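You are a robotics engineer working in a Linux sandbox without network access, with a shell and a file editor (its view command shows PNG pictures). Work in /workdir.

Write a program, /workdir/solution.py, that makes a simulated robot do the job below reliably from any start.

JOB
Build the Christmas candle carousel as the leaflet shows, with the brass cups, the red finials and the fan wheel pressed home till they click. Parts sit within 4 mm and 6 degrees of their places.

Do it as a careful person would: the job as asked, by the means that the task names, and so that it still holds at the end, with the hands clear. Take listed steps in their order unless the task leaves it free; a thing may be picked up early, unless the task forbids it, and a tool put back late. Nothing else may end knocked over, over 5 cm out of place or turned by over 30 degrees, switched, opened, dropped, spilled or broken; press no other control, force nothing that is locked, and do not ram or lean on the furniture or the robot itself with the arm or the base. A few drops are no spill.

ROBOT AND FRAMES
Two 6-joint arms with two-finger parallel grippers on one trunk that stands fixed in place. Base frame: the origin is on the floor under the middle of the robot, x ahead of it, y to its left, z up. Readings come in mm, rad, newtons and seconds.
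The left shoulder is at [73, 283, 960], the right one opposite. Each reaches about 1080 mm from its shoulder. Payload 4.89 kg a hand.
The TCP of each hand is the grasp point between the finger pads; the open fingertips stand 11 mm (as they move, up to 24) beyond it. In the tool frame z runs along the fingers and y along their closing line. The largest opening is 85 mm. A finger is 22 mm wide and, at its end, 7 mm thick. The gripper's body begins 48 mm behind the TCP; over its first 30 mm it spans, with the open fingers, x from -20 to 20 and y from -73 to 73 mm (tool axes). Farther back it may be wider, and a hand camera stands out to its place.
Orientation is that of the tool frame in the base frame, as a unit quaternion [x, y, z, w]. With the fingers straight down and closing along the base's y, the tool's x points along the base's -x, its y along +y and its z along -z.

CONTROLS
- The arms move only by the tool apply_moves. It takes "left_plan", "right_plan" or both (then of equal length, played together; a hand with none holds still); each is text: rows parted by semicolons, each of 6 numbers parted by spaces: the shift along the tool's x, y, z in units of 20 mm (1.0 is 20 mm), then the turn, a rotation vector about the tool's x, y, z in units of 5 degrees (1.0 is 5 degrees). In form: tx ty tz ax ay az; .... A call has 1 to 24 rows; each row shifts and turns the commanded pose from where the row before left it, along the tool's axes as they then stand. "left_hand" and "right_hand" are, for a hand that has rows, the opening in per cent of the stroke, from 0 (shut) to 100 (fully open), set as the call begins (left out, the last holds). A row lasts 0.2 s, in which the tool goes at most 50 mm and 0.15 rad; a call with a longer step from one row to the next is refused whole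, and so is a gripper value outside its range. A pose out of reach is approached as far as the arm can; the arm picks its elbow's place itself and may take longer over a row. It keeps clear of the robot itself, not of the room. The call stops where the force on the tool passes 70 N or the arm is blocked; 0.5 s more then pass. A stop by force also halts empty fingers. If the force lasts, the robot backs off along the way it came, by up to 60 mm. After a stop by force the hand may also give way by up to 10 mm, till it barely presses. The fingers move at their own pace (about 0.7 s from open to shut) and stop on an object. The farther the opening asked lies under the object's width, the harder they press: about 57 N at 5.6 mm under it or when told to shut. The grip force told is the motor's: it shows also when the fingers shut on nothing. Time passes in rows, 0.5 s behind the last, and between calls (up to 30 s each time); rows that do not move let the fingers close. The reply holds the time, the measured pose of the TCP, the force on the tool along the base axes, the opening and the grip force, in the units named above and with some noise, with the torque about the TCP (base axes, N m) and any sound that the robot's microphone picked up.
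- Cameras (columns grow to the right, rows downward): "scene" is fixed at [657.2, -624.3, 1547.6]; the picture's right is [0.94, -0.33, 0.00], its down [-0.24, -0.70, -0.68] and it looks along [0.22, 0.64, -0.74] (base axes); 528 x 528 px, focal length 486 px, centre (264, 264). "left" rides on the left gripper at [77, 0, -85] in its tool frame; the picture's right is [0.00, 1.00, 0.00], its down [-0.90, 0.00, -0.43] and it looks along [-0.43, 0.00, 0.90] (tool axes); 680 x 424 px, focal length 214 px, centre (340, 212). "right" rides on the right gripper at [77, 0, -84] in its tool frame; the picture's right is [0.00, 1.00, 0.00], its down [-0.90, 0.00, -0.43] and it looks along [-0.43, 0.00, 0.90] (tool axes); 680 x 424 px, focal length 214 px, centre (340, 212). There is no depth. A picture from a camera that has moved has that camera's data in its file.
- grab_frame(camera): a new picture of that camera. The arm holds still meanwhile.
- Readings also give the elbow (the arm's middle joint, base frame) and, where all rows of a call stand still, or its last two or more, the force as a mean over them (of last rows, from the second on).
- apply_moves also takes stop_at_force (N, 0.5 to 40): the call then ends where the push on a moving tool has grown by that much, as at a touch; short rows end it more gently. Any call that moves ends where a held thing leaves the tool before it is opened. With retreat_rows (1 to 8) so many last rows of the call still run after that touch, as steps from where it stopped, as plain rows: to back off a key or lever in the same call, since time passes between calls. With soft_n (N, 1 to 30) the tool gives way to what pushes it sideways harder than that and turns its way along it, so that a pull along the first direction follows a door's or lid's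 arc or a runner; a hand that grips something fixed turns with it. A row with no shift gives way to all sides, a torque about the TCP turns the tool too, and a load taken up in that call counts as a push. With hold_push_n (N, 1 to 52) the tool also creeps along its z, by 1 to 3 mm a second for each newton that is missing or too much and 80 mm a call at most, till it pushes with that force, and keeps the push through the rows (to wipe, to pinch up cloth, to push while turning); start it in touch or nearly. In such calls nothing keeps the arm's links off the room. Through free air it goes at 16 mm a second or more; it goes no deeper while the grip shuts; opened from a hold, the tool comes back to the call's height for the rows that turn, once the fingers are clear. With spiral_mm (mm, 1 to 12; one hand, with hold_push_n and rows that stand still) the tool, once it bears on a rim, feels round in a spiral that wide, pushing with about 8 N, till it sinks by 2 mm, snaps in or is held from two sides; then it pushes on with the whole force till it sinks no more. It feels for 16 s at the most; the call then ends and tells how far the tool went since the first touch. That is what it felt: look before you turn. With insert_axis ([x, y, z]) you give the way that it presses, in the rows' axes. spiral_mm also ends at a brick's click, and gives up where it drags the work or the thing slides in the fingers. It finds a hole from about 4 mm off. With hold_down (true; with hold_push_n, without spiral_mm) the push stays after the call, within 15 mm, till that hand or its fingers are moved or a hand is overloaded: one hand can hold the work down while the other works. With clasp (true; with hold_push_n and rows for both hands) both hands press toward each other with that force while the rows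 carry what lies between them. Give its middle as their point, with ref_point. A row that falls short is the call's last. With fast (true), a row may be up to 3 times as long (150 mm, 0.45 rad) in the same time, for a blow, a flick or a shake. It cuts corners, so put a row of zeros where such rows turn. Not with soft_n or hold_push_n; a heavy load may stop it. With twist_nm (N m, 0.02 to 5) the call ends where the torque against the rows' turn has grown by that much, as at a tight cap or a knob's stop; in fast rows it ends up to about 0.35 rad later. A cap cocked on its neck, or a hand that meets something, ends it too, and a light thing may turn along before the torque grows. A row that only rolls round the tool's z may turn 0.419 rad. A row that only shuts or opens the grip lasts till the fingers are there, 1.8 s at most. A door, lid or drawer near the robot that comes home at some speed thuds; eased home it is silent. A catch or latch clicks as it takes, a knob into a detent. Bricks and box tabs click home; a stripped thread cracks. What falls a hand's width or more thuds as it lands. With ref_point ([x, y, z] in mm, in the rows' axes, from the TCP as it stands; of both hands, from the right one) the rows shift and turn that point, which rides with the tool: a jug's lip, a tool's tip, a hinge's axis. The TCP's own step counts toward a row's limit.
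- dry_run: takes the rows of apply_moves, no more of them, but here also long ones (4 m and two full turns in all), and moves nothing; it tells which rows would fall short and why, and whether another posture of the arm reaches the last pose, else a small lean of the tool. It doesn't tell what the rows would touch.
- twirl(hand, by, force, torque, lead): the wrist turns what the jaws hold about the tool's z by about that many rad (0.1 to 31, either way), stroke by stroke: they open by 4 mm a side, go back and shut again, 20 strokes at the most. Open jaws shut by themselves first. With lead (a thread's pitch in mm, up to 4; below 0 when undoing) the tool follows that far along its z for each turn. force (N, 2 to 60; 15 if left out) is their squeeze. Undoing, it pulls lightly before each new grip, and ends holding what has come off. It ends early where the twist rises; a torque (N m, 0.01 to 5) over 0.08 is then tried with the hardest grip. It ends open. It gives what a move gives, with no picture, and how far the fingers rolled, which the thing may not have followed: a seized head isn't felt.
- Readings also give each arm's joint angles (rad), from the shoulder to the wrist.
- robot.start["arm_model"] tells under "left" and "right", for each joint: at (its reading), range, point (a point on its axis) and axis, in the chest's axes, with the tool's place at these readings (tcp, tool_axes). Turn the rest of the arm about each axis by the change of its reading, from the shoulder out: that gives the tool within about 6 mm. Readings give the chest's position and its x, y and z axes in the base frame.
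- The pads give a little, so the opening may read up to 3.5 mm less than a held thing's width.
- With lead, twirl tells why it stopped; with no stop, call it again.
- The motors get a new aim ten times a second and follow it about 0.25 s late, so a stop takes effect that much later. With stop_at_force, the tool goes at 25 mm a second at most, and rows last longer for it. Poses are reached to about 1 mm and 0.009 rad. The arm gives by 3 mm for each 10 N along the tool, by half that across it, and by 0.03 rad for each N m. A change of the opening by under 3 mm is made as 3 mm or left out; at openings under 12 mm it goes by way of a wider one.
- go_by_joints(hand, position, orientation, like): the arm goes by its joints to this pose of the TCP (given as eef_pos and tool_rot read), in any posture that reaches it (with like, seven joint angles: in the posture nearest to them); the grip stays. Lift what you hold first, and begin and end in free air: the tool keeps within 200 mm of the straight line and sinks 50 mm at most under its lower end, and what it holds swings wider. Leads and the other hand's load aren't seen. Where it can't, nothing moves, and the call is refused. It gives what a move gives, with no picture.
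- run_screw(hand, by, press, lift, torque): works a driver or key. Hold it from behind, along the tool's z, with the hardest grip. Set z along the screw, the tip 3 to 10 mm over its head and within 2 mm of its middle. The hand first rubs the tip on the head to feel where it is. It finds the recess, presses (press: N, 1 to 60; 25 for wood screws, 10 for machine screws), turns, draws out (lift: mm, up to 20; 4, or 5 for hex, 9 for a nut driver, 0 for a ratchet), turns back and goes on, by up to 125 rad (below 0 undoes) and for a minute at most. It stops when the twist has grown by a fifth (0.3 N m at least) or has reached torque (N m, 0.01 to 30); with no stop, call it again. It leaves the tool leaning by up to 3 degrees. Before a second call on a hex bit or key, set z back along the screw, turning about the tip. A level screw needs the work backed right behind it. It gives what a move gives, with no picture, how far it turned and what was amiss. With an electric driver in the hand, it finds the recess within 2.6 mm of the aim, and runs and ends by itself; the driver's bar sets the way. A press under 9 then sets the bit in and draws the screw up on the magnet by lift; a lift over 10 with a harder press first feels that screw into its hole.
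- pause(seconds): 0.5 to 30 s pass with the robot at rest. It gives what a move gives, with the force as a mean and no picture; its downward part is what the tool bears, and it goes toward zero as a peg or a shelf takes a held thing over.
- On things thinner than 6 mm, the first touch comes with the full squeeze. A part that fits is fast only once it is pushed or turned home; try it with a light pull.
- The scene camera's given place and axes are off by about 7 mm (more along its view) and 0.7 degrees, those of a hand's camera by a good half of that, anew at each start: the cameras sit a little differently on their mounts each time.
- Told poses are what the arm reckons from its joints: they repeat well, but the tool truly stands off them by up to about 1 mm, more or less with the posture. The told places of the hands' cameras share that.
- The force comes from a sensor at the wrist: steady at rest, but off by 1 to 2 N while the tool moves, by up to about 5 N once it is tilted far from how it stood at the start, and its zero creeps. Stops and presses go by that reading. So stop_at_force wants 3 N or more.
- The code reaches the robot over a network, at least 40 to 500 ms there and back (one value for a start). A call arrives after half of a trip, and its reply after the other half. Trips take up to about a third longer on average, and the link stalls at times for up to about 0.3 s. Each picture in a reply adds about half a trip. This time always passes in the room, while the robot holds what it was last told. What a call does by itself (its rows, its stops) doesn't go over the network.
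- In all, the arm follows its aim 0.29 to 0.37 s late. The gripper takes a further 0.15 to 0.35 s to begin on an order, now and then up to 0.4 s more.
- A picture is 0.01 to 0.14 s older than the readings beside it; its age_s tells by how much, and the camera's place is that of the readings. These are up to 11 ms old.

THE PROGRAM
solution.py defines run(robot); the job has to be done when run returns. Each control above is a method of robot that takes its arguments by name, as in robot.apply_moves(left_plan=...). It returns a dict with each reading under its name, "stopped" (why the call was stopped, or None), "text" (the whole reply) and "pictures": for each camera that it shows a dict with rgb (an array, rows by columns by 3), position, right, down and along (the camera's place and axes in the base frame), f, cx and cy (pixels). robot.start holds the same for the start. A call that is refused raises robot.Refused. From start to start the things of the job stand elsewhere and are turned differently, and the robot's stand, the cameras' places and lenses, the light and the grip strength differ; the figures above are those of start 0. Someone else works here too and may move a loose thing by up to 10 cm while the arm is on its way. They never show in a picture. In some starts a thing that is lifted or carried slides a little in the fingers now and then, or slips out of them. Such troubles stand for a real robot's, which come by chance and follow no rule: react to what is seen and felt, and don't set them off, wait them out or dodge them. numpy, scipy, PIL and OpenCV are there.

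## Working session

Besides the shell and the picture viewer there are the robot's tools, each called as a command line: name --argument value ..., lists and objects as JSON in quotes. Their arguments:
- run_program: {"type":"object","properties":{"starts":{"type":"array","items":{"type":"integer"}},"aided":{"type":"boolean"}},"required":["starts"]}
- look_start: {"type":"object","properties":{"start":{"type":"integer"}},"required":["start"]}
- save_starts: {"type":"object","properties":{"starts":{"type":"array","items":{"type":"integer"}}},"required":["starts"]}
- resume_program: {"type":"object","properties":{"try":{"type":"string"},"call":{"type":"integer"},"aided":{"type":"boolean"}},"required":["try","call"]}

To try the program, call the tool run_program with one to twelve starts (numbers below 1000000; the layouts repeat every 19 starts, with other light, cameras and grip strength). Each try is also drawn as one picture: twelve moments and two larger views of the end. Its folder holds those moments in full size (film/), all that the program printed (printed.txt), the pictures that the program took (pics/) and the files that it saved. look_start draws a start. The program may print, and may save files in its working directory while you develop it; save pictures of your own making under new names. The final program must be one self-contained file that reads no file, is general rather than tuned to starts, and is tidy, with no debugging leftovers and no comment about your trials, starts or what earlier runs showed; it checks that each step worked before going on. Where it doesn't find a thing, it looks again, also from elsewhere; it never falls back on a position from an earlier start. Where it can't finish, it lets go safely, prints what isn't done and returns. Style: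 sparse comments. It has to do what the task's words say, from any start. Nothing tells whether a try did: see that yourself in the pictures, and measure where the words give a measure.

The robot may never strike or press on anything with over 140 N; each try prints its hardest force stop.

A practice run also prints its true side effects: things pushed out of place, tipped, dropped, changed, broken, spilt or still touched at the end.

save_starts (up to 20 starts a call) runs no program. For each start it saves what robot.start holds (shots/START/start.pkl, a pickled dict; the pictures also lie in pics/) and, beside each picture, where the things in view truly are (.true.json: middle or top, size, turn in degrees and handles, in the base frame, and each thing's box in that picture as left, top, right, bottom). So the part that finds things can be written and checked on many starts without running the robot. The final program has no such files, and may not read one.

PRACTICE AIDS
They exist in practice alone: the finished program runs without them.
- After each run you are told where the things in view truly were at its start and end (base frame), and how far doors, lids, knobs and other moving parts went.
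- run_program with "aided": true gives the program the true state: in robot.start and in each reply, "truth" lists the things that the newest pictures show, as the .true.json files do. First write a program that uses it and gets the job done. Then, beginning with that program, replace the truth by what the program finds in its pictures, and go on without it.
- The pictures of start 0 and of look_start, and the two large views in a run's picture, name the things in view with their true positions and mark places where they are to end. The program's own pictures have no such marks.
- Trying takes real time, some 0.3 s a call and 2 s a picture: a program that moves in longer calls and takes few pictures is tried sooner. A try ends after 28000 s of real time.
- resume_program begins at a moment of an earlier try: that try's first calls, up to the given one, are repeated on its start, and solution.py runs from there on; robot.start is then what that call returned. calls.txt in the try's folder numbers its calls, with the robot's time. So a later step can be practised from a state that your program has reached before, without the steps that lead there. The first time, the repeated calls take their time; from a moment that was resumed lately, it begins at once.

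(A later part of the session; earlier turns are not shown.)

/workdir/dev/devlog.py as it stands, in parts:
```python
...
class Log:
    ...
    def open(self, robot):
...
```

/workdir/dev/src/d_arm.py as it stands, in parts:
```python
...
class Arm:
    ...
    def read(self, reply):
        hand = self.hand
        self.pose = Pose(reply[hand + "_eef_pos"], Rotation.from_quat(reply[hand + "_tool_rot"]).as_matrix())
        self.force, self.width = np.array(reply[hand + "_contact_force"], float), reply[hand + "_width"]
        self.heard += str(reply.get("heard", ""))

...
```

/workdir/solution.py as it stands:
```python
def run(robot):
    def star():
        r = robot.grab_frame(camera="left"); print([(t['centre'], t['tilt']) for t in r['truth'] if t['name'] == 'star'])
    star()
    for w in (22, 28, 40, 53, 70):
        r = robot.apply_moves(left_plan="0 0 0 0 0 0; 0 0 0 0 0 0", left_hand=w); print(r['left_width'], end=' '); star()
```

```bash
cd /workdir/dev; python3 - <<'E'
import re,glob
for f in sorted(glob.glob('/workdir/runs/01[0-6]*/log.txt')+glob.glob('/workdir/runs/00[5-9]*/log.txt')):
    L=[re.sub(' +',' ',l) for l in open(f).read().splitlines()]
    for i,l in enumerate(L):
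        m=re.search(r'TROUBLE the (.*) (is not where|slipped out)',l)
        if m and 'lay' not in l:
            n=m.group(1)
            P=[x for x in L[:i] if 'PLAN '+n in x][-1:]
            before=[x for x in L[:i] if ' found '+n in x]; last=before and before[-1].split()[0]
            B=[re.search(r'\[(.*?)\] (\d+)',x).groups() for x in before if x.split()[0]==last]
            after=[x for x in L[i:] if ' found '+n in x]; first=after and after[0].split()[0]
            A=[re.search(r'\[(.*?)\] (\d+)',x).groups() for x in after if x.split()[0]==first]
            v=lambda s:[round(float(q)) for q in s.split()]
            new=[(v(a),t) for a,t in A if all(sum(abs(p-q) for p,q in zip(v(a),v(b)))>8 for b,_ in B)]
            print(f[14:26].strip('/l'),l.split()[0],n,m.group(2)[:7],P and re.search(r' (t\d+) .*?\[(.*?)\]',P[0]).groups(),'->',new)
E
```

```text
010_start2 769 cup is not  ('t0', '822. 252. 780.') -> [([877, 193, 752], '47')]
011_start0 76 cross bar slipped ('t0', '798. 94. 768.') -> []
011_start0 709 cross bar slipped ('t1', '857. 666. 767.') -> []
011_start0 838 finial slipped ('t90', '806. 559. 765.') -> [([814, 503, 753], '0')]
011_start16 53 cross bar is not  ('t0', '788. 135. 767.') -> [([813, 188, 746], '0')]
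011_start6 68 finial is not  ('t92', '689. 91. 769.') -> [([705, 375, 749], '90')]
011_start6 513 finial is not  ('t91', '838. 482. 768.') -> [([889, 532, 749], '93')]
011_start7 60 cross bar slipped ('t0', '722. 149. 767.') -> [([800, 705, 747], '0')]
011_start7 369 cross bar slipped ('t0', '800. 705. 768.') -> []
012_start14 352 pillar is not  ('t0', '751. 298. 832.') -> []
012_start5 627 fan wheel is not  ('t0', '949. 398. 786.') -> [([956, 461, 758], '0')]
012_start7 33 finial is not  ('t89', '751. 8. 769.') -> [([796, 72, 750], '89')]
012_start7 245 base is not  [] -> []
013_start11 74 cross bar is not  ('t0', '673. 123. 768.') -> [([689, 214, 747], '0')]
013_start13 67 finial is not  ('t90', '766. -12. 769.') -> [([783, 48, 750], '89')]
013_start16 149 tree slipped ('t0', '698. 269. 778.') -> [([701, 272, 772], '0')]
013_start17 248 cup is not  ('t0', ' 698. -118. 779.') -> [([681, -147, 754], '108')]
013_start18 103 turntable is not  ('t0', ' 954. -356. 877.') -> [([992, -459, 825], '18')]
013_start18 137 turntable is not  ('t18', ' 980. -451. 800.') -> [([992, -424, 825], '18')]
014_start2 241 base is not  [] -> []
014_start3 214 cross bar is not  ('t0', '719. 11. 770.') -> [([680, 60, 747], '0')]
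014_start3 536 pillar is not  ('t0', '765. 317. 861.') -> [([801, 632, 752], '90')]
014_start3 598 cross bar slipped ('t0', ' 968. -509. 771.') -> [([963, -477, 748], '0')]
014_start3 677 finial slipped ('t0', '737. 168. 769.') -> [([748, 189, 750], '89')]
015_start40 183 finial is not  ('t90', '643. -50. 769.') -> [([696, -114, 750], '89')]
015_start41 223 cross bar is not  ('t0', '719. 10. 768.') -> [([714, -62, 747], '0')]
015_start41 596 finial slipped ('t90', '973. 220. 770.') -> [([731, 188, 750], '89')]
015_start47 655 fan wheel is not  ('t0', '914. 315. 784.') -> [([948, 405, 758], '0')]
016_start44 710 cup is not  ('t0', ' 863. -388. 779.') -> [([909, -432, 754], '107')]
016_start52 684 cup is not  ('t0', ' 894. -362. 779.') -> [([893, -435, 753], '47')]
```

```bash
cd /workdir/dev; wc -l src/*.py; cat build.py; cat src/a_head.py; cat src/b_shapes.py
```

```text
  118 src/a_head.py
  149 src/b_shapes.py
  422 src/c_vision.py
  135 src/d_arm.py
  190 src/e_plan.py
  278 src/f_world.py
  523 src/g_job.py
 1815 total
import sys,glob
files=sorted(glob.glob('/workdir/dev/src/*.py')); final='final' in sys.argv
s=''
for f in files:
    if not final and f.endswith('d_arm.py'): s+=open('/workdir/dev/devlog.py').read()
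    s+=open(f).read()
L=[a for a in sys.argv if a.startswith('LAY=')]
if L: s=s.replace('    job.run()\n','    lay(job)\n    job.run()\n')+L[0]+'\n'+open('/workdir/dev/lay.py').read()
if final: s=''.join(l for l in s.splitlines(True) if not l.rstrip().endswith('#DEV'))
open('/workdir/solution.py','w').write(s); compile(s,'solution.py','exec'); print(len(s.splitlines()),'lines')
"""Builds the candle carousel in the leaflet's order. Lengths are in mm, angles in rad."""
import copy
import functools
import itertools
import math

import cv2
import numpy as np
from scipy import ndimage
from scipy.optimize import least_squares, linear_sum_assignment
from scipy.spatial import ConvexHull, cKDTree
from scipy.spatial.transform import Rotation

cv2.setNumThreads(1)

HANDS = ("left", "right")
AHEAD, LEFT, UP = np.eye(3)
DEG = math.pi / 180
TABLE, RACK = 740.0, 760.0


class Trouble(Exception):
    """A step did not work out."""


# ---------------------------------------------------------------- geometry

def norm(v):
    return float(np.linalg.norm(v))


def unit(v):
    return np.asarray(v, float) / max(norm(v), 1e-9)


def turn(rotvec):
    return cv2.Rodrigues(np.asarray(rotvec, float))[0]


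def rotvec(R):
    return Rotation.from_matrix(R).as_rotvec()


def spin(angle):
    return turn(UP * angle)


def level(angle):
    return np.array([math.cos(angle), math.sin(angle), 0.0])


def bearing(v):
    return math.atan2(v[1], v[0])


def wrap(angle, period=2 * math.pi):
    return (angle + period / 2) % period - period / 2


def between(a, b):
    return math.acos(np.clip(unit(a) @ unit(b), -1, 1))


def apart(a, b):
    """Distance seen from above."""
    return math.hypot(a[0] - b[0], a[1] - b[1])


def swing(a, b):
    """The least rotation that takes direction a to direction b."""
    axis = np.cross(a, b)
    if norm(axis) < 1e-9:
        axis = np.cross(a, [0.3, 0.5, 0.8])
    return turn(unit(axis) * between(a, b))


class Pose:
    def __init__(self, p, R=None):
        self.p = np.array(p, float)
        self.R = np.eye(3) if R is None else np.array(R, float)

    def __mul__(self, other):
        return Pose(self.p + self.R @ other.p, self.R @ other.R)

    def inv(self):
        return Pose(-self.p @ self.R, self.R.T)

    def out(self, points):
        return np.asarray(points, float) @ self.R.T + self.p

    def into(self, points):
        return (np.asarray(points, float) - self.p) @ self.R

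    def moved(self, shift):
        return Pose(self.p + shift, self.R)

    def turned(self, R, about):
        return Pose(about + R @ (self.p - about), R @ self.R)

    def toward(self, other, share):
        return Pose(self.p + share * (other.p - self.p), self.R @ turn(share * rotvec(self.R.T @ other.R)))

    def angle_to(self, other):
        return norm(rotvec(self.R.T @ other.R))

    @property
    def axis(self):
        return self.R[:, 2]

    @property
    def tilt(self):
        return between(self.axis, UP)

    @property
    def yaw(self):
        return bearing(self.R[:, 0])


# ---------------------------------------------------------------- shapes: lists of (colour, corners of a convex piece)

def circle(radius, count):
    angles = np.arange(count) * 2 * math.pi / count
    return np.c_[np.cos(angles), np.sin(angles)] * radius * 2 / (1 + math.cos(math.pi / count))


def slab(outline, *heights):
    return np.array([[x, y, z] for z in heights for x, y in outline], float)


def box(xs, ys, zs):
    return np.array(list(itertools.product(xs, ys, zs)), float)


def lathe(tone, *profile):
    count = 20 if max(r for _, r in profile) < 20 else 72
    return tone, np.vstack([slab(circle(r, count), z) for z, r in profile])


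def hole(at, radius):
    return "black", slab(circle(radius, 20), 0) + at


def placed(pieces, pose):
    return [(tone, pose.out(corners)) for tone, corners in pieces]


def skin(hulls, gap):
    """Points on the faces of convex bodies, about gap apart."""
    points = []
    for corners in hulls:
        for a, b, c in corners[ConvexHull(corners, qhull_options="QJ").simplices]:
            n = int(max(norm(b - a), norm(c - a), norm(c - b)) / gap * 1.4) + 1
            i, j = np.triu_indices(n + 1)
            points.append(a + np.outer(i, b - a) / n + np.outer(j - i, c - a) / n)
    points = np.vstack(list(hulls) + points)
    return points[np.unique(np.round(points / gap), axis=0, return_index=True)[1]]


class Kind:
    """A sort of part. Its frame has the origin at its foot and z along its upright axis.

    holds: the stretches to grip, as (lowest z, highest z, width, z that the pads stay above), and for one that
    isn't round the closing line's angle to y. rests: the tilts in degrees at which it may come to rest.
    period: the turn about z that leaves it looking the same, 0 if round. peg: how far it sinks into a hole.
    shaky: how unwelcome it is to stand it on the table.
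    """

    def __init__(self, name, tone, middle, pieces, holds=(), rests=(0,), period=0, peg=0, shaky=0):
        self.name, self.tone, self.middle, self.pieces = name, tone, np.array([0, 0, middle], float), pieces
        self.holds, self.rests, self.period, self.peg, self.shaky = holds, rests, period * DEG, peg, shaky
        self.flat = any(len(hold) > 4 for hold in holds)
        solid = [corners for tone, corners in pieces if tone != "black"]
        self.corners = np.vstack(solid)
        self.radius = np.hypot(*self.corners[:, :2].T).max()
        self.height = self.corners[:, 2].max()
        self.skin = skin(solid, 2.0)
        self.sparse = skin(solid, 6.0)
        self.faces = [ConvexHull(corners).equations for corners in solid]

    def contains(self, points):
        return np.any([(points @ faces[:, :3].T + faces[:, 3]).max(1) < 1 for faces in self.faces], 0)

    def resting(self, at, tilt, heading, floor=TABLE):
        """The pose with the middle over a point and the lowest corner on a floor."""
        R = spin(heading) @ turn(AHEAD * tilt * DEG)
        p = np.array([at[0], at[1], 0]) - R @ self.middle
        p[2] = floor - (self.corners @ R[2]).min()
        return Pose(p, R)

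    def stances(self, at):
        """The ways it may rest over a point: (pose, what speaks for it beforehand)."""
        for tilt in self.rests:
            large = max(self.height, 2 * self.radius) > 100
            usual = 0.05 if tilt == self.rests[0] else -0.1 if large and tilt > 45 else -0.03 * (tilt == 180)
            floors = [(TABLE, 0)] + [(RACK, -0.05)] * (self is not BASE)
            floors += [(RACK - self.peg, 0.1 * (self.tone in ("wood", "red")))] * (self.peg > 0 and not tilt)
            headings = range(0, 360, 15 if large else 30) if tilt % 180 else range(0, 180, 15) if self.flat else [0]
            for (floor, bonus), heading in itertools.product(floors, headings):
                yield self.resting(at, tilt, heading * DEG, floor), usual + bonus


PILLAR_HOLES = [level(a * DEG) * 80 for a in (0, 180)]
CUP_HOLES = [level(a * DEG) * 84 for a in (55, 125, 235, 305)]
TREE_HOLES = [level(a * DEG) * 35 for a in (90, 210, 330)]
BLADE = np.array([[r, s * w, 12 + 0.53 * s * w + dz] for r, w in ((14, 4), (77, 18), (87, 13), (91, 4))
                  for s in (-1, 1) for dz in (-1, 1)])
STAR_ARM = np.array([[x, y, z] for x, z in ((0, 21), (5.3, 7.3), (0, -3), (-5.3, 7.3)) for y in (-3, 3)])
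BAR_OUTLINE = np.vstack([circle(13, 24) + [x, 0] for x in (-82, 82)])

BASE = Kind("base", "dark", 14, [lathe("dark", (0, 105), (20, 105)), hole(20 * UP, 4.6)]
            + [hole(p + 20 * UP, 6.6) for p in PILLAR_HOLES] + [hole(p + 20 * UP, 4.6) for p in CUP_HOLES],
            period=180)
TURNTABLE = Kind("turntable", "white", 25, [
    lathe("brass", (0, 3.7), (12, 3.7)), lathe("brass", (12, 15.5), (16, 15.5)), lathe("white", (16.5, 52), (28.8, 52)),
    lathe("wood", (29, 6.5), (100, 6.5)), lathe("brass", (100, 3.8), (182, 3.8))]
    + [hole(p + 28.8 * UP, 4.6) for p in TREE_HOLES],
    holds=[(103, 182, 8, 103), (38, 100, 13, 36)], rests=(0, 18, 108), period=120, peg=12, shaky=6)
TREE = Kind("tree", "green", 29, [
    lathe("wood", (0, 4), (8, 4)), lathe("dark", (8, 7.7), (15, 7.7)), lathe("green", (15, 13.5), (25, 13.5), (30, 9.5)),
    lathe("green", (30, 10.5), (39, 10.5), (45, 6.5)), lathe("green", (45, 7.5), (51, 7.5), (65, 0.5))],
    holds=[(15, 25, 26.6, 9)], rests=(0, 101, 52), peg=8, shaky=2.5)
CUP = Kind("cup", "brass", 18, [
    lathe("brass", (0, 3.8), (10, 3.8)), lathe("brass", (10, 8), (12.6, 14.9), (13.7, 14.9)),
    lathe("brass", (13, 10.4), (28.6, 10.4)), hole(28.4 * UP, 7.3)],
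    holds=[(14, 29, 20.8, 15), (0, 10, 7.6, -5)], rests=(0, 48, 105, 180), peg=10, shaky=1)
PILLAR = Kind("pillar", "wood", 68, [
    lathe("wood", (0, 5.7), (13, 5.7)), lathe("wood", (13, 12), (22, 12), (26, 8)),
    lathe("wood", (26, 8), (31, 10), (35, 9)), lathe("wood", (35, 9), (103, 9)),
    lathe("wood", (103, 9), (108, 10), (113, 8)), lathe("wood", (113, 8), (116, 10.7), (123, 10.7)),
    lathe("wood", (123, 3.8), (149, 3.8))],
    holds=[(114, 125, 21.5, 40), (40, 100, 18, 36), (13, 22, 24, -9)], rests=(0, 91), peg=13, shaky=6)
BAR = Kind("cross bar", "dark", 8, [("dark", slab(BAR_OUTLINE, 0, 14))] + [hole([x, 0, 14], 4.6) for x in (-80, 0, 80)],
           holds=[(0, 14, 26, 2, 0)], period=180)
FINIAL = Kind("finial", "red", 11, [
    lathe("red", (0, 9.8), (14, 9.8), (18, 5.8)), lathe("red", (18, 5.8), (20, 6.8), (22, 6.7), (27, 1.7))],
    holds=[(0, 14, 20, -1)], rests=(90, 0))
CANDLE = Kind("candle", "red", 34, [lathe("red", (0, 7), (60, 7), (67.5, 2.5))],
              holds=[(20, 60, 14, 18), (0, 14, 14, -9)], rests=(0, 90), peg=16, shaky=2)
FAN = Kind("fan wheel", "red", 20, [lathe("red", (0, 16), (36, 16)), hole(36 * UP, 3.6)]
           + [("wood", BLADE @ spin(k * 45 * DEG).T) for k in range(8)],
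           holds=[(10, 36, 32, 21)], rests=(0, 180), period=45)
STAR = Kind("star", "brass", 32, [lathe("brass", (0, 2.8), (10, 2.8)), lathe("brass", (10, 7.5), (22, 7.5), (30, 3))]
            + [("brass", STAR_ARM @ turn(LEFT * k * 72 * DEG).T + 38.7 * UP) for k in range(5)],
            holds=[(31, 56, 6, 31, 0), (10, 20, 15, -6.5, 90)], rests=(0, 97), period=180, peg=10, shaky=6)
STOCK = {BASE: 1, TURNTABLE: 1, TREE: 3, CUP: 4, PILLAR: 2, BAR: 1, FINIAL: 2, CANDLE: 4, FAN: 1, STAR: 1}


def fingertip(opening):
    """How far the fingertips stand beyond the TCP."""
    return 24.3 - 57.15 + math.sqrt(57.15 ** 2 - (opening / 2 - 5.5) ** 2)


def gripper(opening):
    """Convex hulls in the tool frame: those of the fingers, and those of the rest of the hand."""
    s, tip = opening / 2, fingertip(opening)
    fingers = [box((-11, 11), (s, s + 7.3), (tip - 38, tip)), box((-7.5, 7.5), (s + 7, s + 13.5), (tip - 40, tip - 6))]
    links = [(s, tip - 38), (s + 27, tip - 39), (s + 33, tip - 47), (62 + 0.13 * opening, -62 - 0.35 * opening),
             (38, -92), (6, -78)]
    linkage = np.array([[x, y, z] for y, z in links for x in (-18, 18)])
    palm = np.vstack([box((-14, 14), (-22, 22), [-48]), box((-20, 20), (-42, 42), (-75, -103))])
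    lens = np.array([[x, y, z] for x, z in ((62, -96), (88, -83), (100, -107), (73, -119), (36, -126), (36, -112))
                     for y in (-14, 14)], float)
    body = lathe("", (-101, 38), (-165, 38), (-170, 43), (-240, 43))[1]
    rest = [linkage, linkage * [1, -1, 1], palm, lens, box((-56, -32), (-17, 17), (-122, -84)), body]
    return fingers + [f * [1, -1, 1] for f in fingers], rest
```

```bash
cd /workdir/dev; cat src/g_job.py
```

```text
# ---------------------------------------------------------------- the job

# x, y, heading and tilt of the left hand as it looks over the table; the right hand mirrors them.
LOOKOUTS = [(620, 480, 0, 0), (790, 480, 0, -20), (860, 450, 0, 12), (850, 200, -12, 12), (740, 170, -20, -20),
            (620, 180, -15, 5), (680, 300, -25, 35)]
SEARCH = [(0, 0), (0, 0), (2, 0), (-2, 0), (1, 1.7), (-1, -1.7), (1, -1.7), (-1, 1.7), (4, 0), (-4, 0), (6, 0), (-6, 0)]
STIFFNESS = np.array([5.0, 5.0, 2.2])
PRESS_LEAN = 21 * DEG


class Job:
    def __init__(self, robot):
        self.arms, self.world = [Arm(robot, hand) for hand in HANDS], World()
        self.random, self.rounds, self.site = np.random.default_rng(0), 0, None
        self.keep_out, self.target, self.mishaps = np.zeros((0, 3)), None, 0

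    # ------------------------------------------------------------ moving

    def move(self, arm, poses, **options):
        why = arm.play(poses, **options)
        self.check_hold(arm)
        if why:
            raise Trouble(why)

    def check_hold(self, arm):
        part = arm.part
        if part and arm.width < 2.5:
            arm.part = None
            self.world.forget(part)
            raise Trouble("the %s slipped out" % part.kind.name)
        if part and abs(arm.width - arm.gripped) > 2:
            arm.gripped = arm.width
            raise Trouble("the %s has shifted in the fingers" % part.kind.name)

    def travel(self, arm, goal, opening=None, lowest=TABLE):
        """Up, across at the least height that is clear, and down to the goal."""
        ground = self.world.ground(arm.part)
        points = hand_points(85) + hand_points(0)[:1] + ([arm.held.out(arm.part.kind.sparse)] if arm.part else [])
        points, height = np.float32(np.vstack(points)), max(arm.pose.p[2], goal.p[2])
        for _ in range(5):
            path = arm.sweep(arm.pose, goal, height)
            p, R = np.array([pose.p for pose in path]), np.array([pose.R for pose in path])
            swept = spread(p, R, points)
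            gap = min(ground.gaps(swept, 3)[0].min(), swept[..., 2].min() - lowest,
                      ground.gaps(Posture(arm, p, R).joints, 4)[0].min() - 55)
            if gap > 17:
                break
            height += 19 - gap
        if height > arm.pose.p[2] + 2:
            self.move(arm, arm.column(arm.pose, arm.pose.p[2], height))
        down = arm.column(goal, height, goal.p[2])
        self.move(arm, path[1:] + path[-1:] * bool(down) + down, still=2, opening=opening)
        arm.zero = arm.force

    def make_way(self, arm, lowest=TABLE):
        """Parks the other arm beside the table."""
        for other in self.arms:
            park = Pose([470, 560 * other.side, 1060], aimed(0, 0))
            if other is not arm and norm(other.pose.p - park.p) > 30:
                self.travel(other, park, lowest=lowest)

    def feel(self, arm, goal, force, step=2.5):
        """Moves toward the goal till something is touched. Gives whether it was."""
        touched = arm.play([goal], step=step, still=1, stop_at_force=force)
        self.check_hold(arm)
        return bool(touched)

    def touch_down(self, arm, near, goal, force, step=2.5):
        """Lines up at a near pose, then goes on slowly toward the goal, till something is touched."""
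        arm.zero, arm.heard = arm.force, ""
        for _ in range(4):
            if self.feel(arm, near, force, step=5):
                return
            if apart(arm.pose.p, near.p) < 0.55:
                break
        self.feel(arm, goal, force, step)

    def relax(self, arm):
        """Takes the push off the tool."""
        for _ in range(4):
            if norm(arm.push) > 3:
                arm.play([arm.aim.moved(arm.push / STIFFNESS)], step=5, pushing=True)

    def lift(self, arm, rise):
        """Raises the held part, unless its weight shows that it is fast in the carousel."""
        start = arm.pose
        self.move(arm, arm.column(start, start.p[2], start.p[2] + min(rise, 25)), step=9, still=1)
        if arm.push[2] < -3.4:
            self.move(arm, [start], step=4, still=1)
            arm.part.pose = arm.pose * arm.held
            self.let_go(arm, arm.grasp.width + 9)
            raise Trouble("the part is held fast")
        if rise > 27:
            self.move(arm, arm.column(arm.pose, arm.pose.p[2], start.p[2] + rise), step=12, still=1)

    def look(self, arm):
        rgb, tool, opening = arm.picture()
        view = View(rgb, arm.camera, tool, opening)
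        if arm.part:
            self.watch_hold(arm, view)
            hulls = [corners for _, corners in placed(arm.part.kind.pieces, tool * arm.held)]
            view.blind |= cv2.dilate(view.shadow(hulls), disc(2))
        view.mind(self.world.racks)
        self.world.watch(view, arm.part)
        return view

    def look_round(self):
        """Both hands look over the table, each round from somewhat other places."""
        ground, views = self.world.ground(), []
        for arm in self.arms:
            self.make_way(arm, lowest=930)
            pictures = []
            for x, y, heading, tilt in LOOKOUTS:
                shift = self.random.uniform(-1, 1, 3) * [25, 50, 0] * (self.rounds > 0)
                pose = Pose(shift + [x, y * arm.side, 1000], aimed(heading * arm.side * DEG, tilt * DEG))
                gap = ground.gaps(arm.in_reach(pose).out(np.vstack(hand_points(85))), 4)[0]
                self.travel(arm, arm.in_reach(pose.moved(max(30 - gap, 0) * UP)), STROKE, lowest=930)
                pictures.append(arm.picture())
            if not self.rounds:
                arm.camera.calibrate([rgb for rgb, _, _ in pictures])
            views += [View(rgb, arm.camera, tool, opening) for rgb, tool, opening in pictures]
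        self.rounds += 1
        self.world.take_stock(views)

    # ------------------------------------------------------------ taking and leaving

    def pick(self, arm, part, grasp, tool, opening):
        """Looks closely, then grips the part. Gives False if the look calls for a new plan."""
        planned, grip = part.pose, part.pose.inv() * tool
        over = part.top - tool.out(hand_points(opening)[0])[:, 2].min()
        self.make_way(arm)
        self.travel(arm, arm.in_reach(tool.moved((over + 25) * UP)), opening)
        views = []
        for height in (min(over + 5, 28), 0):
            views.insert(0, self.look(arm))
            if part.seat:
                self.world.locate_carousel(views)
            else:
                self.world.refit(part, views)
            changed = norm(part.middle - planned.out(part.kind.middle)) > 4 or between(part.pose.axis, planned.axis) > 5 * DEG
            if changed or self.world.stale:
                return False
            tool = part.pose * grip
            if height:
                self.move(arm, arm.column(tool, arm.pose.p[2] + 22, tool.p[2] + height), step=15, still=1)
        arm.zero, arm.heard = arm.force, ""
        met = arm.play([tool.moved((arm.pose.p[2] - tool.p[2] - 4) * UP), tool], step=5, stop_at_force=6)
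        if met or arm.play([], still=2, opening=0) or not -3.5 < arm.width - grasp.width < 2:
            self.move(arm, [], still=2, opening=opening)
            self.distrust(part.kind, grasp)
            raise Trouble("no good grip on the " + part.kind.name)
        held = arm.pose.inv() * part.pose
        centre = grip.out((fingertip(grasp.width) - 8) * UP)
        error = (held.out(centre) - grip.inv().out(centre)) * [1, 0, 1]
        arm.part, arm.grasp, arm.held, arm.gripped = part, grasp, grip.inv().moved(error), arm.width
        LOG.say("picked", part.kind.name, arm.hand, "lean", round(grasp.lean / DEG), "w", arm.width, "err", error)  #DEV
        return True

    def watch_hold(self, arm, view):
        """Corrects where the held part sits between the fingers."""
        kind, foot = arm.part.kind, (view.tool * arm.held).p
        if kind is CANDLE:
            return
        taller = [corners for part in self.world.parts if part is not arm.part
                  for _, corners in placed(part.kind.pieces, part.pose) if corners[:, 2].max() > foot[2] + 5]
        pads = (fingertip(arm.width) - 8) * UP
        shift, evidence = slide(kind, arm.held, pads, view.with_blind(view.shadow(taller)))
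        LOG.held(arm, view.tool, pads, shift, evidence)  #DEV
        if evidence > 0.045:
            arm.held = shift * arm.held

    def let_go(self, arm, opening):
        """Opens, rises clear of the part and looks back at it."""
        part, arm.part = arm.part, None
        arm.play([], still=2, opening=opening)
        over = part.top - arm.pose.out(hand_points(opening)[0])[:, 2].min()
        top = arm.pose.p[2] + max(over, 0) + 20
        for _ in range(2):
            if not arm.play(arm.column(arm.pose, arm.pose.p[2], top), step=14, still=1):
                break
        return self.look(arm)

    def set_down(self, arm, tool, opening):
        part = arm.part
        place = tool * arm.held
        place = Pose(place.p, self.upright(place.R))
        self.travel(arm, arm.in_reach(tool.moved(25 * UP)))
        view = self.look(arm)
        if view.share("table", place.out(part.kind.sparse) * [1, 1, 0] + TABLE * UP) < 0.3:
            self.world.stale = True
        tool = place * arm.held.inv()
        self.touch_down(arm, tool.moved(6 * UP), tool.moved(-20 * UP), 4)
        self.relax(arm)
        pose = arm.pose * arm.held
        part.pose, part.views = pose.moved((TABLE - pose.out(part.kind.corners)[:, 2].min()) * UP), []
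        part.seen_close = False
        LOG.say("down", part.kind.name, pose.p - part.pose.p)  #DEV
        view = self.let_go(arm, opening)
        self.world.refit(part, [view])
        part.views = [view]

    @staticmethod
    def upright(R):
        return swing(R[:, 2], UP) @ R if between(R[:, 2], UP) < 10 * DEG else R

    def insert(self, arm, seat, tool, opening):
        world, part = self.world, arm.part
        twist = (world.place_of(seat).inv() * tool * arm.held).yaw
        if seat.symmetry:
            twist -= wrap(twist + seat.local.yaw, seat.symmetry)
        place = world.place_of(seat)

        def over(height, offset=(0, 0)):
            sideways = np.cross(UP, tool.R[:, 1]) * offset[0] + tool.R[:, 1] * offset[1]
            return Pose(place.p + height * UP + sideways, place.R @ spin(twist)) * arm.held.inv()

        def height():
            return (arm.pose * arm.held).p[2] - place.p[2]

        self.travel(arm, arm.in_reach(over(seat.depth + 24)))
        offsets = itertools.cycle(SEARCH)
        for _ in range(len(SEARCH) + 2):
            offset, place = next(offsets), world.locate_seat(seat, [self.look(arm)])
            if Posture(arm, over(0).p, over(0).R).span > 808:
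                raise Trouble("the seat of the %s is out of reach" % part.kind.name)
            # A leaning hand gives way sideways when it meets the rim, which tips the part in the fingers.
            gently = (5, 1.25) if arm.grasp.lean > 40 * DEG else (8,)
            self.touch_down(arm, over(seat.depth + 4.5, offset), over(-10, offset), *gently)
            if 3 < height() < seat.depth - 1.8 and not arm.clicked:
                LOG.say("wedged", height())  #DEV
                self.feel(arm, arm.pose.moved(-(height() + 8) * UP), 16)
            LOG.say("touch", part.kind.name, (arm.pose * arm.held).p - place.p, "F", arm.push)  #DEV
            if arm.clicked or height() < min(0.55 * seat.depth, 12):
                break
            # Meeting the rim early shows that the part has slid down in the fingers.
            if height() > seat.depth + 1.5:
                arm.held = arm.held.moved((seat.depth - height()) * arm.pose.R[2])
                offsets = itertools.cycle(SEARCH[1:])
            self.relax(arm)
            self.lift(arm, seat.depth + 24 - height())
        else:
            raise Trouble("the %s does not go in" % part.kind.name)
        part.pose = arm.pose * arm.held
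        world.fill(seat, part)
        if seat.clicks and (arm.clicked or arm.grasp.lean < PRESS_LEAN):
            self.press(arm, seat)
        self.relax(arm)
        if not world.sits(seat, [self.let_go(arm, opening)]):
            raise Trouble("the %s may not be seated" % part.kind.name)

    def press(self, arm, seat):
        """Pushes straight down, easing off sideways, till the part clicks and is felt to be home."""
        for _ in range(12):
            if arm.push[2] > (6 if arm.clicked else 56):
                break
            sink = 2.5 if arm.clicked else np.clip((60 - arm.push[2]) / STIFFNESS[2], 2, 7)
            if arm.play([arm.aim.moved(arm.push * [1, 1, 0] / STIFFNESS - sink * UP)], step=3.5, still=1, pushing=True):
                break
        high = (arm.pose * arm.held).p[2] - self.world.place_of(seat).p[2]
        LOG.say("pressed", seat.kind.name, repr(arm.heard), "F", arm.push, "high", round(high, 1))  #DEV
        seat.pressed = arm.clicked or (high < 1.2 and arm.push[2] > 50)

    def press_again(self, seat):
        """Grips a part that sits loosely in its place from above and presses it home."""
        part = seat.part
        holds = [grasp for grasp in grasps(part.kind) if grasp.lean < 31 * DEG]
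        stop = Stop(part.kind, part.pose, self.arms, holds, 2 * math.pi)
        stop.check(self.world.ground(part))
        costs = stop.cost + np.array([[grasp.cost + 4 * grasp.lean] for grasp in holds]) + self.doubt(stop.cost.shape)
        if costs.min() == np.inf:
            raise Trouble("the %s can't be reached to press it" % part.kind.name)
        a, g, k = np.unravel_index(costs.argmin(), costs.shape)
        arm, (tool, opening) = self.arms[a], stop.hand(a, g, k)
        if self.pick(arm, part, holds[g], tool, opening):
            self.press(arm, seat)
            self.relax(arm)
            if not (self.world.sits(seat, [self.let_go(arm, opening)]) and seat.pressed):
                raise Trouble("the %s did not click" % part.kind.name)

    # ------------------------------------------------------------ choosing moves

    def doubt(self, shape):
        """Random costs that make for other grasps after a mishap."""
        return self.random.uniform(0, min(0.5 * (self.mishaps - 1), 2), shape) if self.mishaps > 1 else 0

    @staticmethod
    def distrust(kind, failed):
        for grasp in grasps(kind):
            if grasp.width == failed.width:
                grasp.cost += 0.8 * math.exp(-abs(grasp.lean - failed.lean) / 0.25)

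    def seat_stops(self, seat):
        kind, holds, stops = seat.kind, grasps(seat.kind), []
        added = np.array([[0.5 * grasp.cost + 6 * (seat.clicks and grasp.lean > PRESS_LEAN)] for grasp in holds])
        for twist in (0, 60 * DEG) if kind is TURNTABLE else [0]:
            pose = self.world.base.pose * Pose(self.world.in_base(seat).p, spin(twist))
            # A tree right behind the shaft is the hardest to put in.
            extra = 5 * max(pose.R[0] @ unit(hole) - 0.5 for hole in TREE_HOLES) if kind is TURNTABLE else 0
            stops.append(Stop(kind, pose, self.arms, holds, kind.period, extra, seat.depth - 10, seat, added))
        return stops

    def relay_stops(self, part, holds, shunned=()):
        """Places on the table where the part may wait: standing, or lying any way round."""
        kind, stops = part.kind, []
        ways = [(0, heading * DEG, kind.shaky) for heading in (range(0, 180, 30) if kind.flat else [0])]
        if part.pose.tilt > 30 * DEG:
            side = min(kind.rests, key=lambda tilt: abs(tilt - 95))
            ways += [(side, heading * DEG, 0.5) for heading in range(0, 360, 45)]
        radius = max(kind.radius, kind.height / 2 * (len(ways) > 6))
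        for spot, cost in self.world.free_spots(part, radius, np.vstack([self.keep_out, *shunned])):
            for tilt, heading, extra in ways:
                pose = kind.resting(spot, tilt, heading, TABLE + {FINIAL: 3, STAR: 7}.get(kind, 0) * (not tilt))
                stops.append(Stop(kind, pose, self.arms, holds, kind.period * kind.flat, cost + extra))
        return stops

    def start_stop(self, part):
        kind, holds = part.kind, grasps(part.kind)
        return Stop(kind, part.pose, self.arms, holds, kind.period, rise=kind.peg * part.racked,
                    added=self.doubt((2, len(holds), 24)))

    def carry(self, part, move):
        arm, grasp, take, stop, leave = move
        LOG.plan(part, move)  #DEV
        if self.pick(arm, part, grasp, *take):
            self.lift(arm, 25)
            if stop.seat:
                self.insert(arm, stop.seat, *leave)
            else:
                self.set_down(arm, *leave)

    def advance(self, kind):
        """One move toward seating a part of this kind."""
        seats = [seat for seat in self.world.seats if seat.kind is kind and not seat.part]
        parts = self.world.loose(kind)
        if not parts:
            self.world.missed.add(kind)
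            raise Trouble("no %s is found" % kind.name)
        goals, ways = [self.seat_stops(seat) for seat in seats], []
        for part in parts:
            start, ground, relays = self.start_stop(part), self.world.ground(part), None
            ways.append([first_move(start, [], stops, ground) for stops in goals])
            for k, stops in enumerate(goals):
                if ways[-1][k][0] > 8:
                    relays = relays or self.relay_stops(part, grasps(kind))
                    ways[-1][k] = first_move(start, relays, stops, ground)
        costs = np.minimum([[cost for cost, _ in row] for row in ways], 99)
        i, j = min(zip(*linear_sum_assignment(costs)), key=lambda pair: costs[pair])
        if costs[i, j] == 99:
            i, j = np.unravel_index(costs.argmin(), costs.shape)
        LOG.say("cost", kind.name, costs.tolist() and np.round(costs).astype(int).tolist())  #DEV
        if ways[i][j][1]:
            self.carry(parts[i], ways[i][j][1])
        elif not self.free(parts):
            raise Trouble("the %s can't be reached" % kind.name)

    def put_aside(self, parts, shunned=()):
        """Moves the tallest of the parts that can be moved to a free spot. Gives False if there is none."""
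        for part in sorted(parts, key=lambda part: -part.top):
            stops = self.relay_stops(part, grasps(part.kind), shunned)
            move = stops and first_move(self.start_stop(part), [], stops, self.world.ground(part))[1]
            if move:
                self.carry(part, move)
                return True
        return False

    def free(self, parts):
        """Moves a thing away that crowds one of the parts."""
        outline = np.vstack([part.pose.out(part.kind.sparse) for part in parts])
        near = cKDTree(outline[:, :2])
        crowd = [other for other in self.world.loose() if other not in parts and not other.racked
                 and near.query(other.pose.out(other.kind.sparse)[:, :2])[0].min() < 45]
        return self.put_aside(crowd, [outline + 40 * level(a) for a in range(6)])

    # ------------------------------------------------------------ the base

    def in_the_way(self, target):
        start = self.world.base.pose.p
        track = np.linspace(start, target, 12)[:, :2]
        parts = []
        for part in self.world.loose():
            gaps = np.linalg.norm(part.pose.out(part.kind.sparse)[:, None, :2] - track, axis=2).min(0) - BASE.radius
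            if not part.racked and (gaps.min() < min(14, gaps[0] - 1) or gaps[-1] < min(26, gaps[0] - 1)):
                parts.append(part)
        return parts

    def building_spot(self):
        """Where both arms reach all of the base, with little to clear away."""
        world, survey = self.world, self.world.survey
        free = survey.table.copy()
        edge = cv2.distanceTransform(free, cv2.DIST_L2, 5) * survey.CELL - BASE.radius
        free[:] = 1
        free[survey.cells(world.fixed)] = 0
        gaps = cv2.distanceTransform(free, cv2.DIST_L2, 5) * survey.CELL - BASE.radius
        start, left, right = world.base.pose.p, self.arms[0].root, self.arms[1].root

        def cost(target):
            track = gaps[survey.cells(np.linspace(start, target, 12))]
            if edge[survey.cells([target])][0] < 8 or track.min() < min(10, track[0] - 2):
                return np.inf
            far = np.maximum([apart(target + [69, 48, 0], right) - 890, apart(target, left) - 800, 1.5 * (45 - track[-1])], 0)
            clearing = sum(0.6 + 0.4 * part.kind.shaky for part in self.in_the_way(target))
            return ((far / 35) ** 2).sum() + clearing + 3 * (world.begun and target is not start)

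        return min([start] + [np.array([x, y, TABLE]) for x in range(720, 900, 12) for y in range(-120, 200, 12)], key=cost)

    def bring_base(self):
        """One move toward having the base at its building spot."""
        world = self.world
        if self.target is None:
            self.target = self.building_spot()
            LOG.say("target", self.target, world.base.pose.p, [part.kind.name for part in self.in_the_way(self.target)])  #DEV
        track = np.linspace(world.base.pose.p, self.target, 12)
        self.keep_out = np.vstack([slab(circle(r, 400), 0) + p for p in track for r in (40, 80, 120)])
        parts = self.in_the_way(self.target)
        if apart(world.base.pose.p, self.target) < 12 or (self.site is not None and self.mishaps > 3):
            self.site = self.target = world.base.pose.p
        elif not parts:
            self.drag_base()
        elif not (self.put_aside(parts) or self.free(parts)):
            raise Trouble("the way for the base can't be cleared")

    def drag_base(self):
        """Presses two fingertips on the base and draws it over the table."""
        world = self.world
        ground, others = world.ground(world.base), world.ground(world.base, *(seat.part for seat in world.seats))
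        shift = self.target - world.base.pose.p
        contacts, ways = [(78, angle) for angle in range(-40, 41, 10)] if world.begun else [(25, 0)], []
        for arm, (radius, angle), tilt, flip in itertools.product(self.arms, contacts, range(-35, 36, 5), (0, math.pi)):
            R = aimed(bearing(shift) + angle * DEG, tilt * DEG) @ spin(flip)
            contact = world.base.pose.p + radius * level(bearing(shift) + angle * DEG) + (RACK - TABLE) * UP
            p = contact - fingertip(56) * R[:, 2] + 11 * abs(R[2, 0]) * UP + np.outer(np.linspace(0, 1, 8), shift)
            Rs = np.array([R] * len(p))
            cost = sum((hand_cost(things, p[:n] - 3 * UP, Rs[:n], 56) + arm_cost(things, Posture(arm, p[:n], Rs[:n]))).max()
                       for things, n in ((ground, 1), (others, len(p))))
            ways.append((cost / 2 + abs(angle) / 20 + Posture(arm, p[0] + 50 * UP, R).strain(), arm, Pose(p[0], R)))
        cost, arm, tool = min(ways, key=lambda way: way[0])
        LOG.say("drag", arm.hand, round(cost, 1), shift, round(between(tool.axis, -UP) / DEG))  #DEV
        if cost == np.inf:
            raise Trouble("the base can't be reached")
        self.make_way(arm)
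        self.travel(arm, tool.moved(45 * UP), 56)
        planned = world.base.pose.p
        world.locate_carousel([self.look(arm)])
        if world.stale or apart(planned, world.base.pose.p) > 6:
            return
        self.touch_down(arm, tool.moved(6 * UP), tool.moved(-8 * UP), 5)
        pushed = arm.aim.moved(-(13 - arm.push[2]) / STIFFNESS[2] * UP)
        arm.play([pushed, pushed, pushed.moved(shift + 3 * unit(shift))], step=6, still=1, pushing=True)
        world.set_base(world.base.pose.moved(shift))
        for _ in range(2):
            arm.play(arm.column(arm.pose, arm.pose.p[2], tool.p[2] + 70), step=15, still=1)
        world.locate_carousel([self.look(arm)])

    # ------------------------------------------------------------ the whole

    def free_hands(self):
        """Puts down whatever is still held and lifts both hands clear."""
        for arm in self.arms:
            part = arm.part
            if part and not part.seat and not arm.clicked:
                try:
                    self.move(arm, arm.column(arm.pose, arm.pose.p[2], arm.pose.p[2] + 25), step=10)
                    hold = Grasp(arm.held.inv(), arm.grasp.width, 0)
                    ground, stops = self.world.ground(part), self.relay_stops(part, [hold])
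                    for stop in stops:
                        stop.check(ground)
                    index = self.arms.index(arm)
                    stop = min(stops, key=lambda stop: stop.best[index].min(), default=None)
                    if stop and stop.cost[index].min() < np.inf:
                        self.set_down(arm, *stop.hand(index, 0, stop.cost[index, 0].argmin()))
                except Trouble:
                    pass
            if arm.part:
                arm.part.pose = arm.pose * arm.held
                self.let_go(arm, arm.grasp.width + 9)

    def step(self):
        world = self.world
        if world.stale:
            self.look_round()
            self.target = None
        elif self.site is None or apart(self.site, world.base.pose.p) > 20:
            self.bring_base()
        else:
            self.keep_out = np.vstack([slab(circle(r, 400), 0) + world.base.pose.p for r in (110, 125)])
            seat = next(seat for seat in world.seats if not seat.done)
            loose = [other for other in world.seats if other.kind is seat.kind and other.part and not other.done]
            if loose:
                self.press_again(loose[0])
            else:
                self.advance(seat.kind)

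    def run(self):
        world, most, idle, checked = self.world, 0, 0, False
        while idle < 30 and self.mishaps < 4:
            done = sum(seat.done for seat in world.seats)
            if done > most:
                most, self.mishaps, idle = done, 0, 0
            idle += 1
            try:
                if done == len(world.seats) and not world.stale:
                    if checked:
                        break
                    world.stale = True
                checked = world.stale
                self.step()
            except Trouble as trouble:
                LOG.say("TROUBLE", trouble)  #DEV
                self.mishaps += 1
                self.free_hands()
                world.stale = True
        for arm in self.arms:
            self.make_way(arm, lowest=930)
        missing = [seat.kind.name for seat in world.seats if not seat.done]
        print("Not done: " + ", ".join(missing) if missing else "The carousel is built.")


def run(robot):
    robot = LOG.open(robot)  #DEV
    job = Job(robot)
    LOG.job = job  #DEV
    job.run()
    print(resource.getrusage(0).ru_maxrss // 1024, "MB")  #DEV
```

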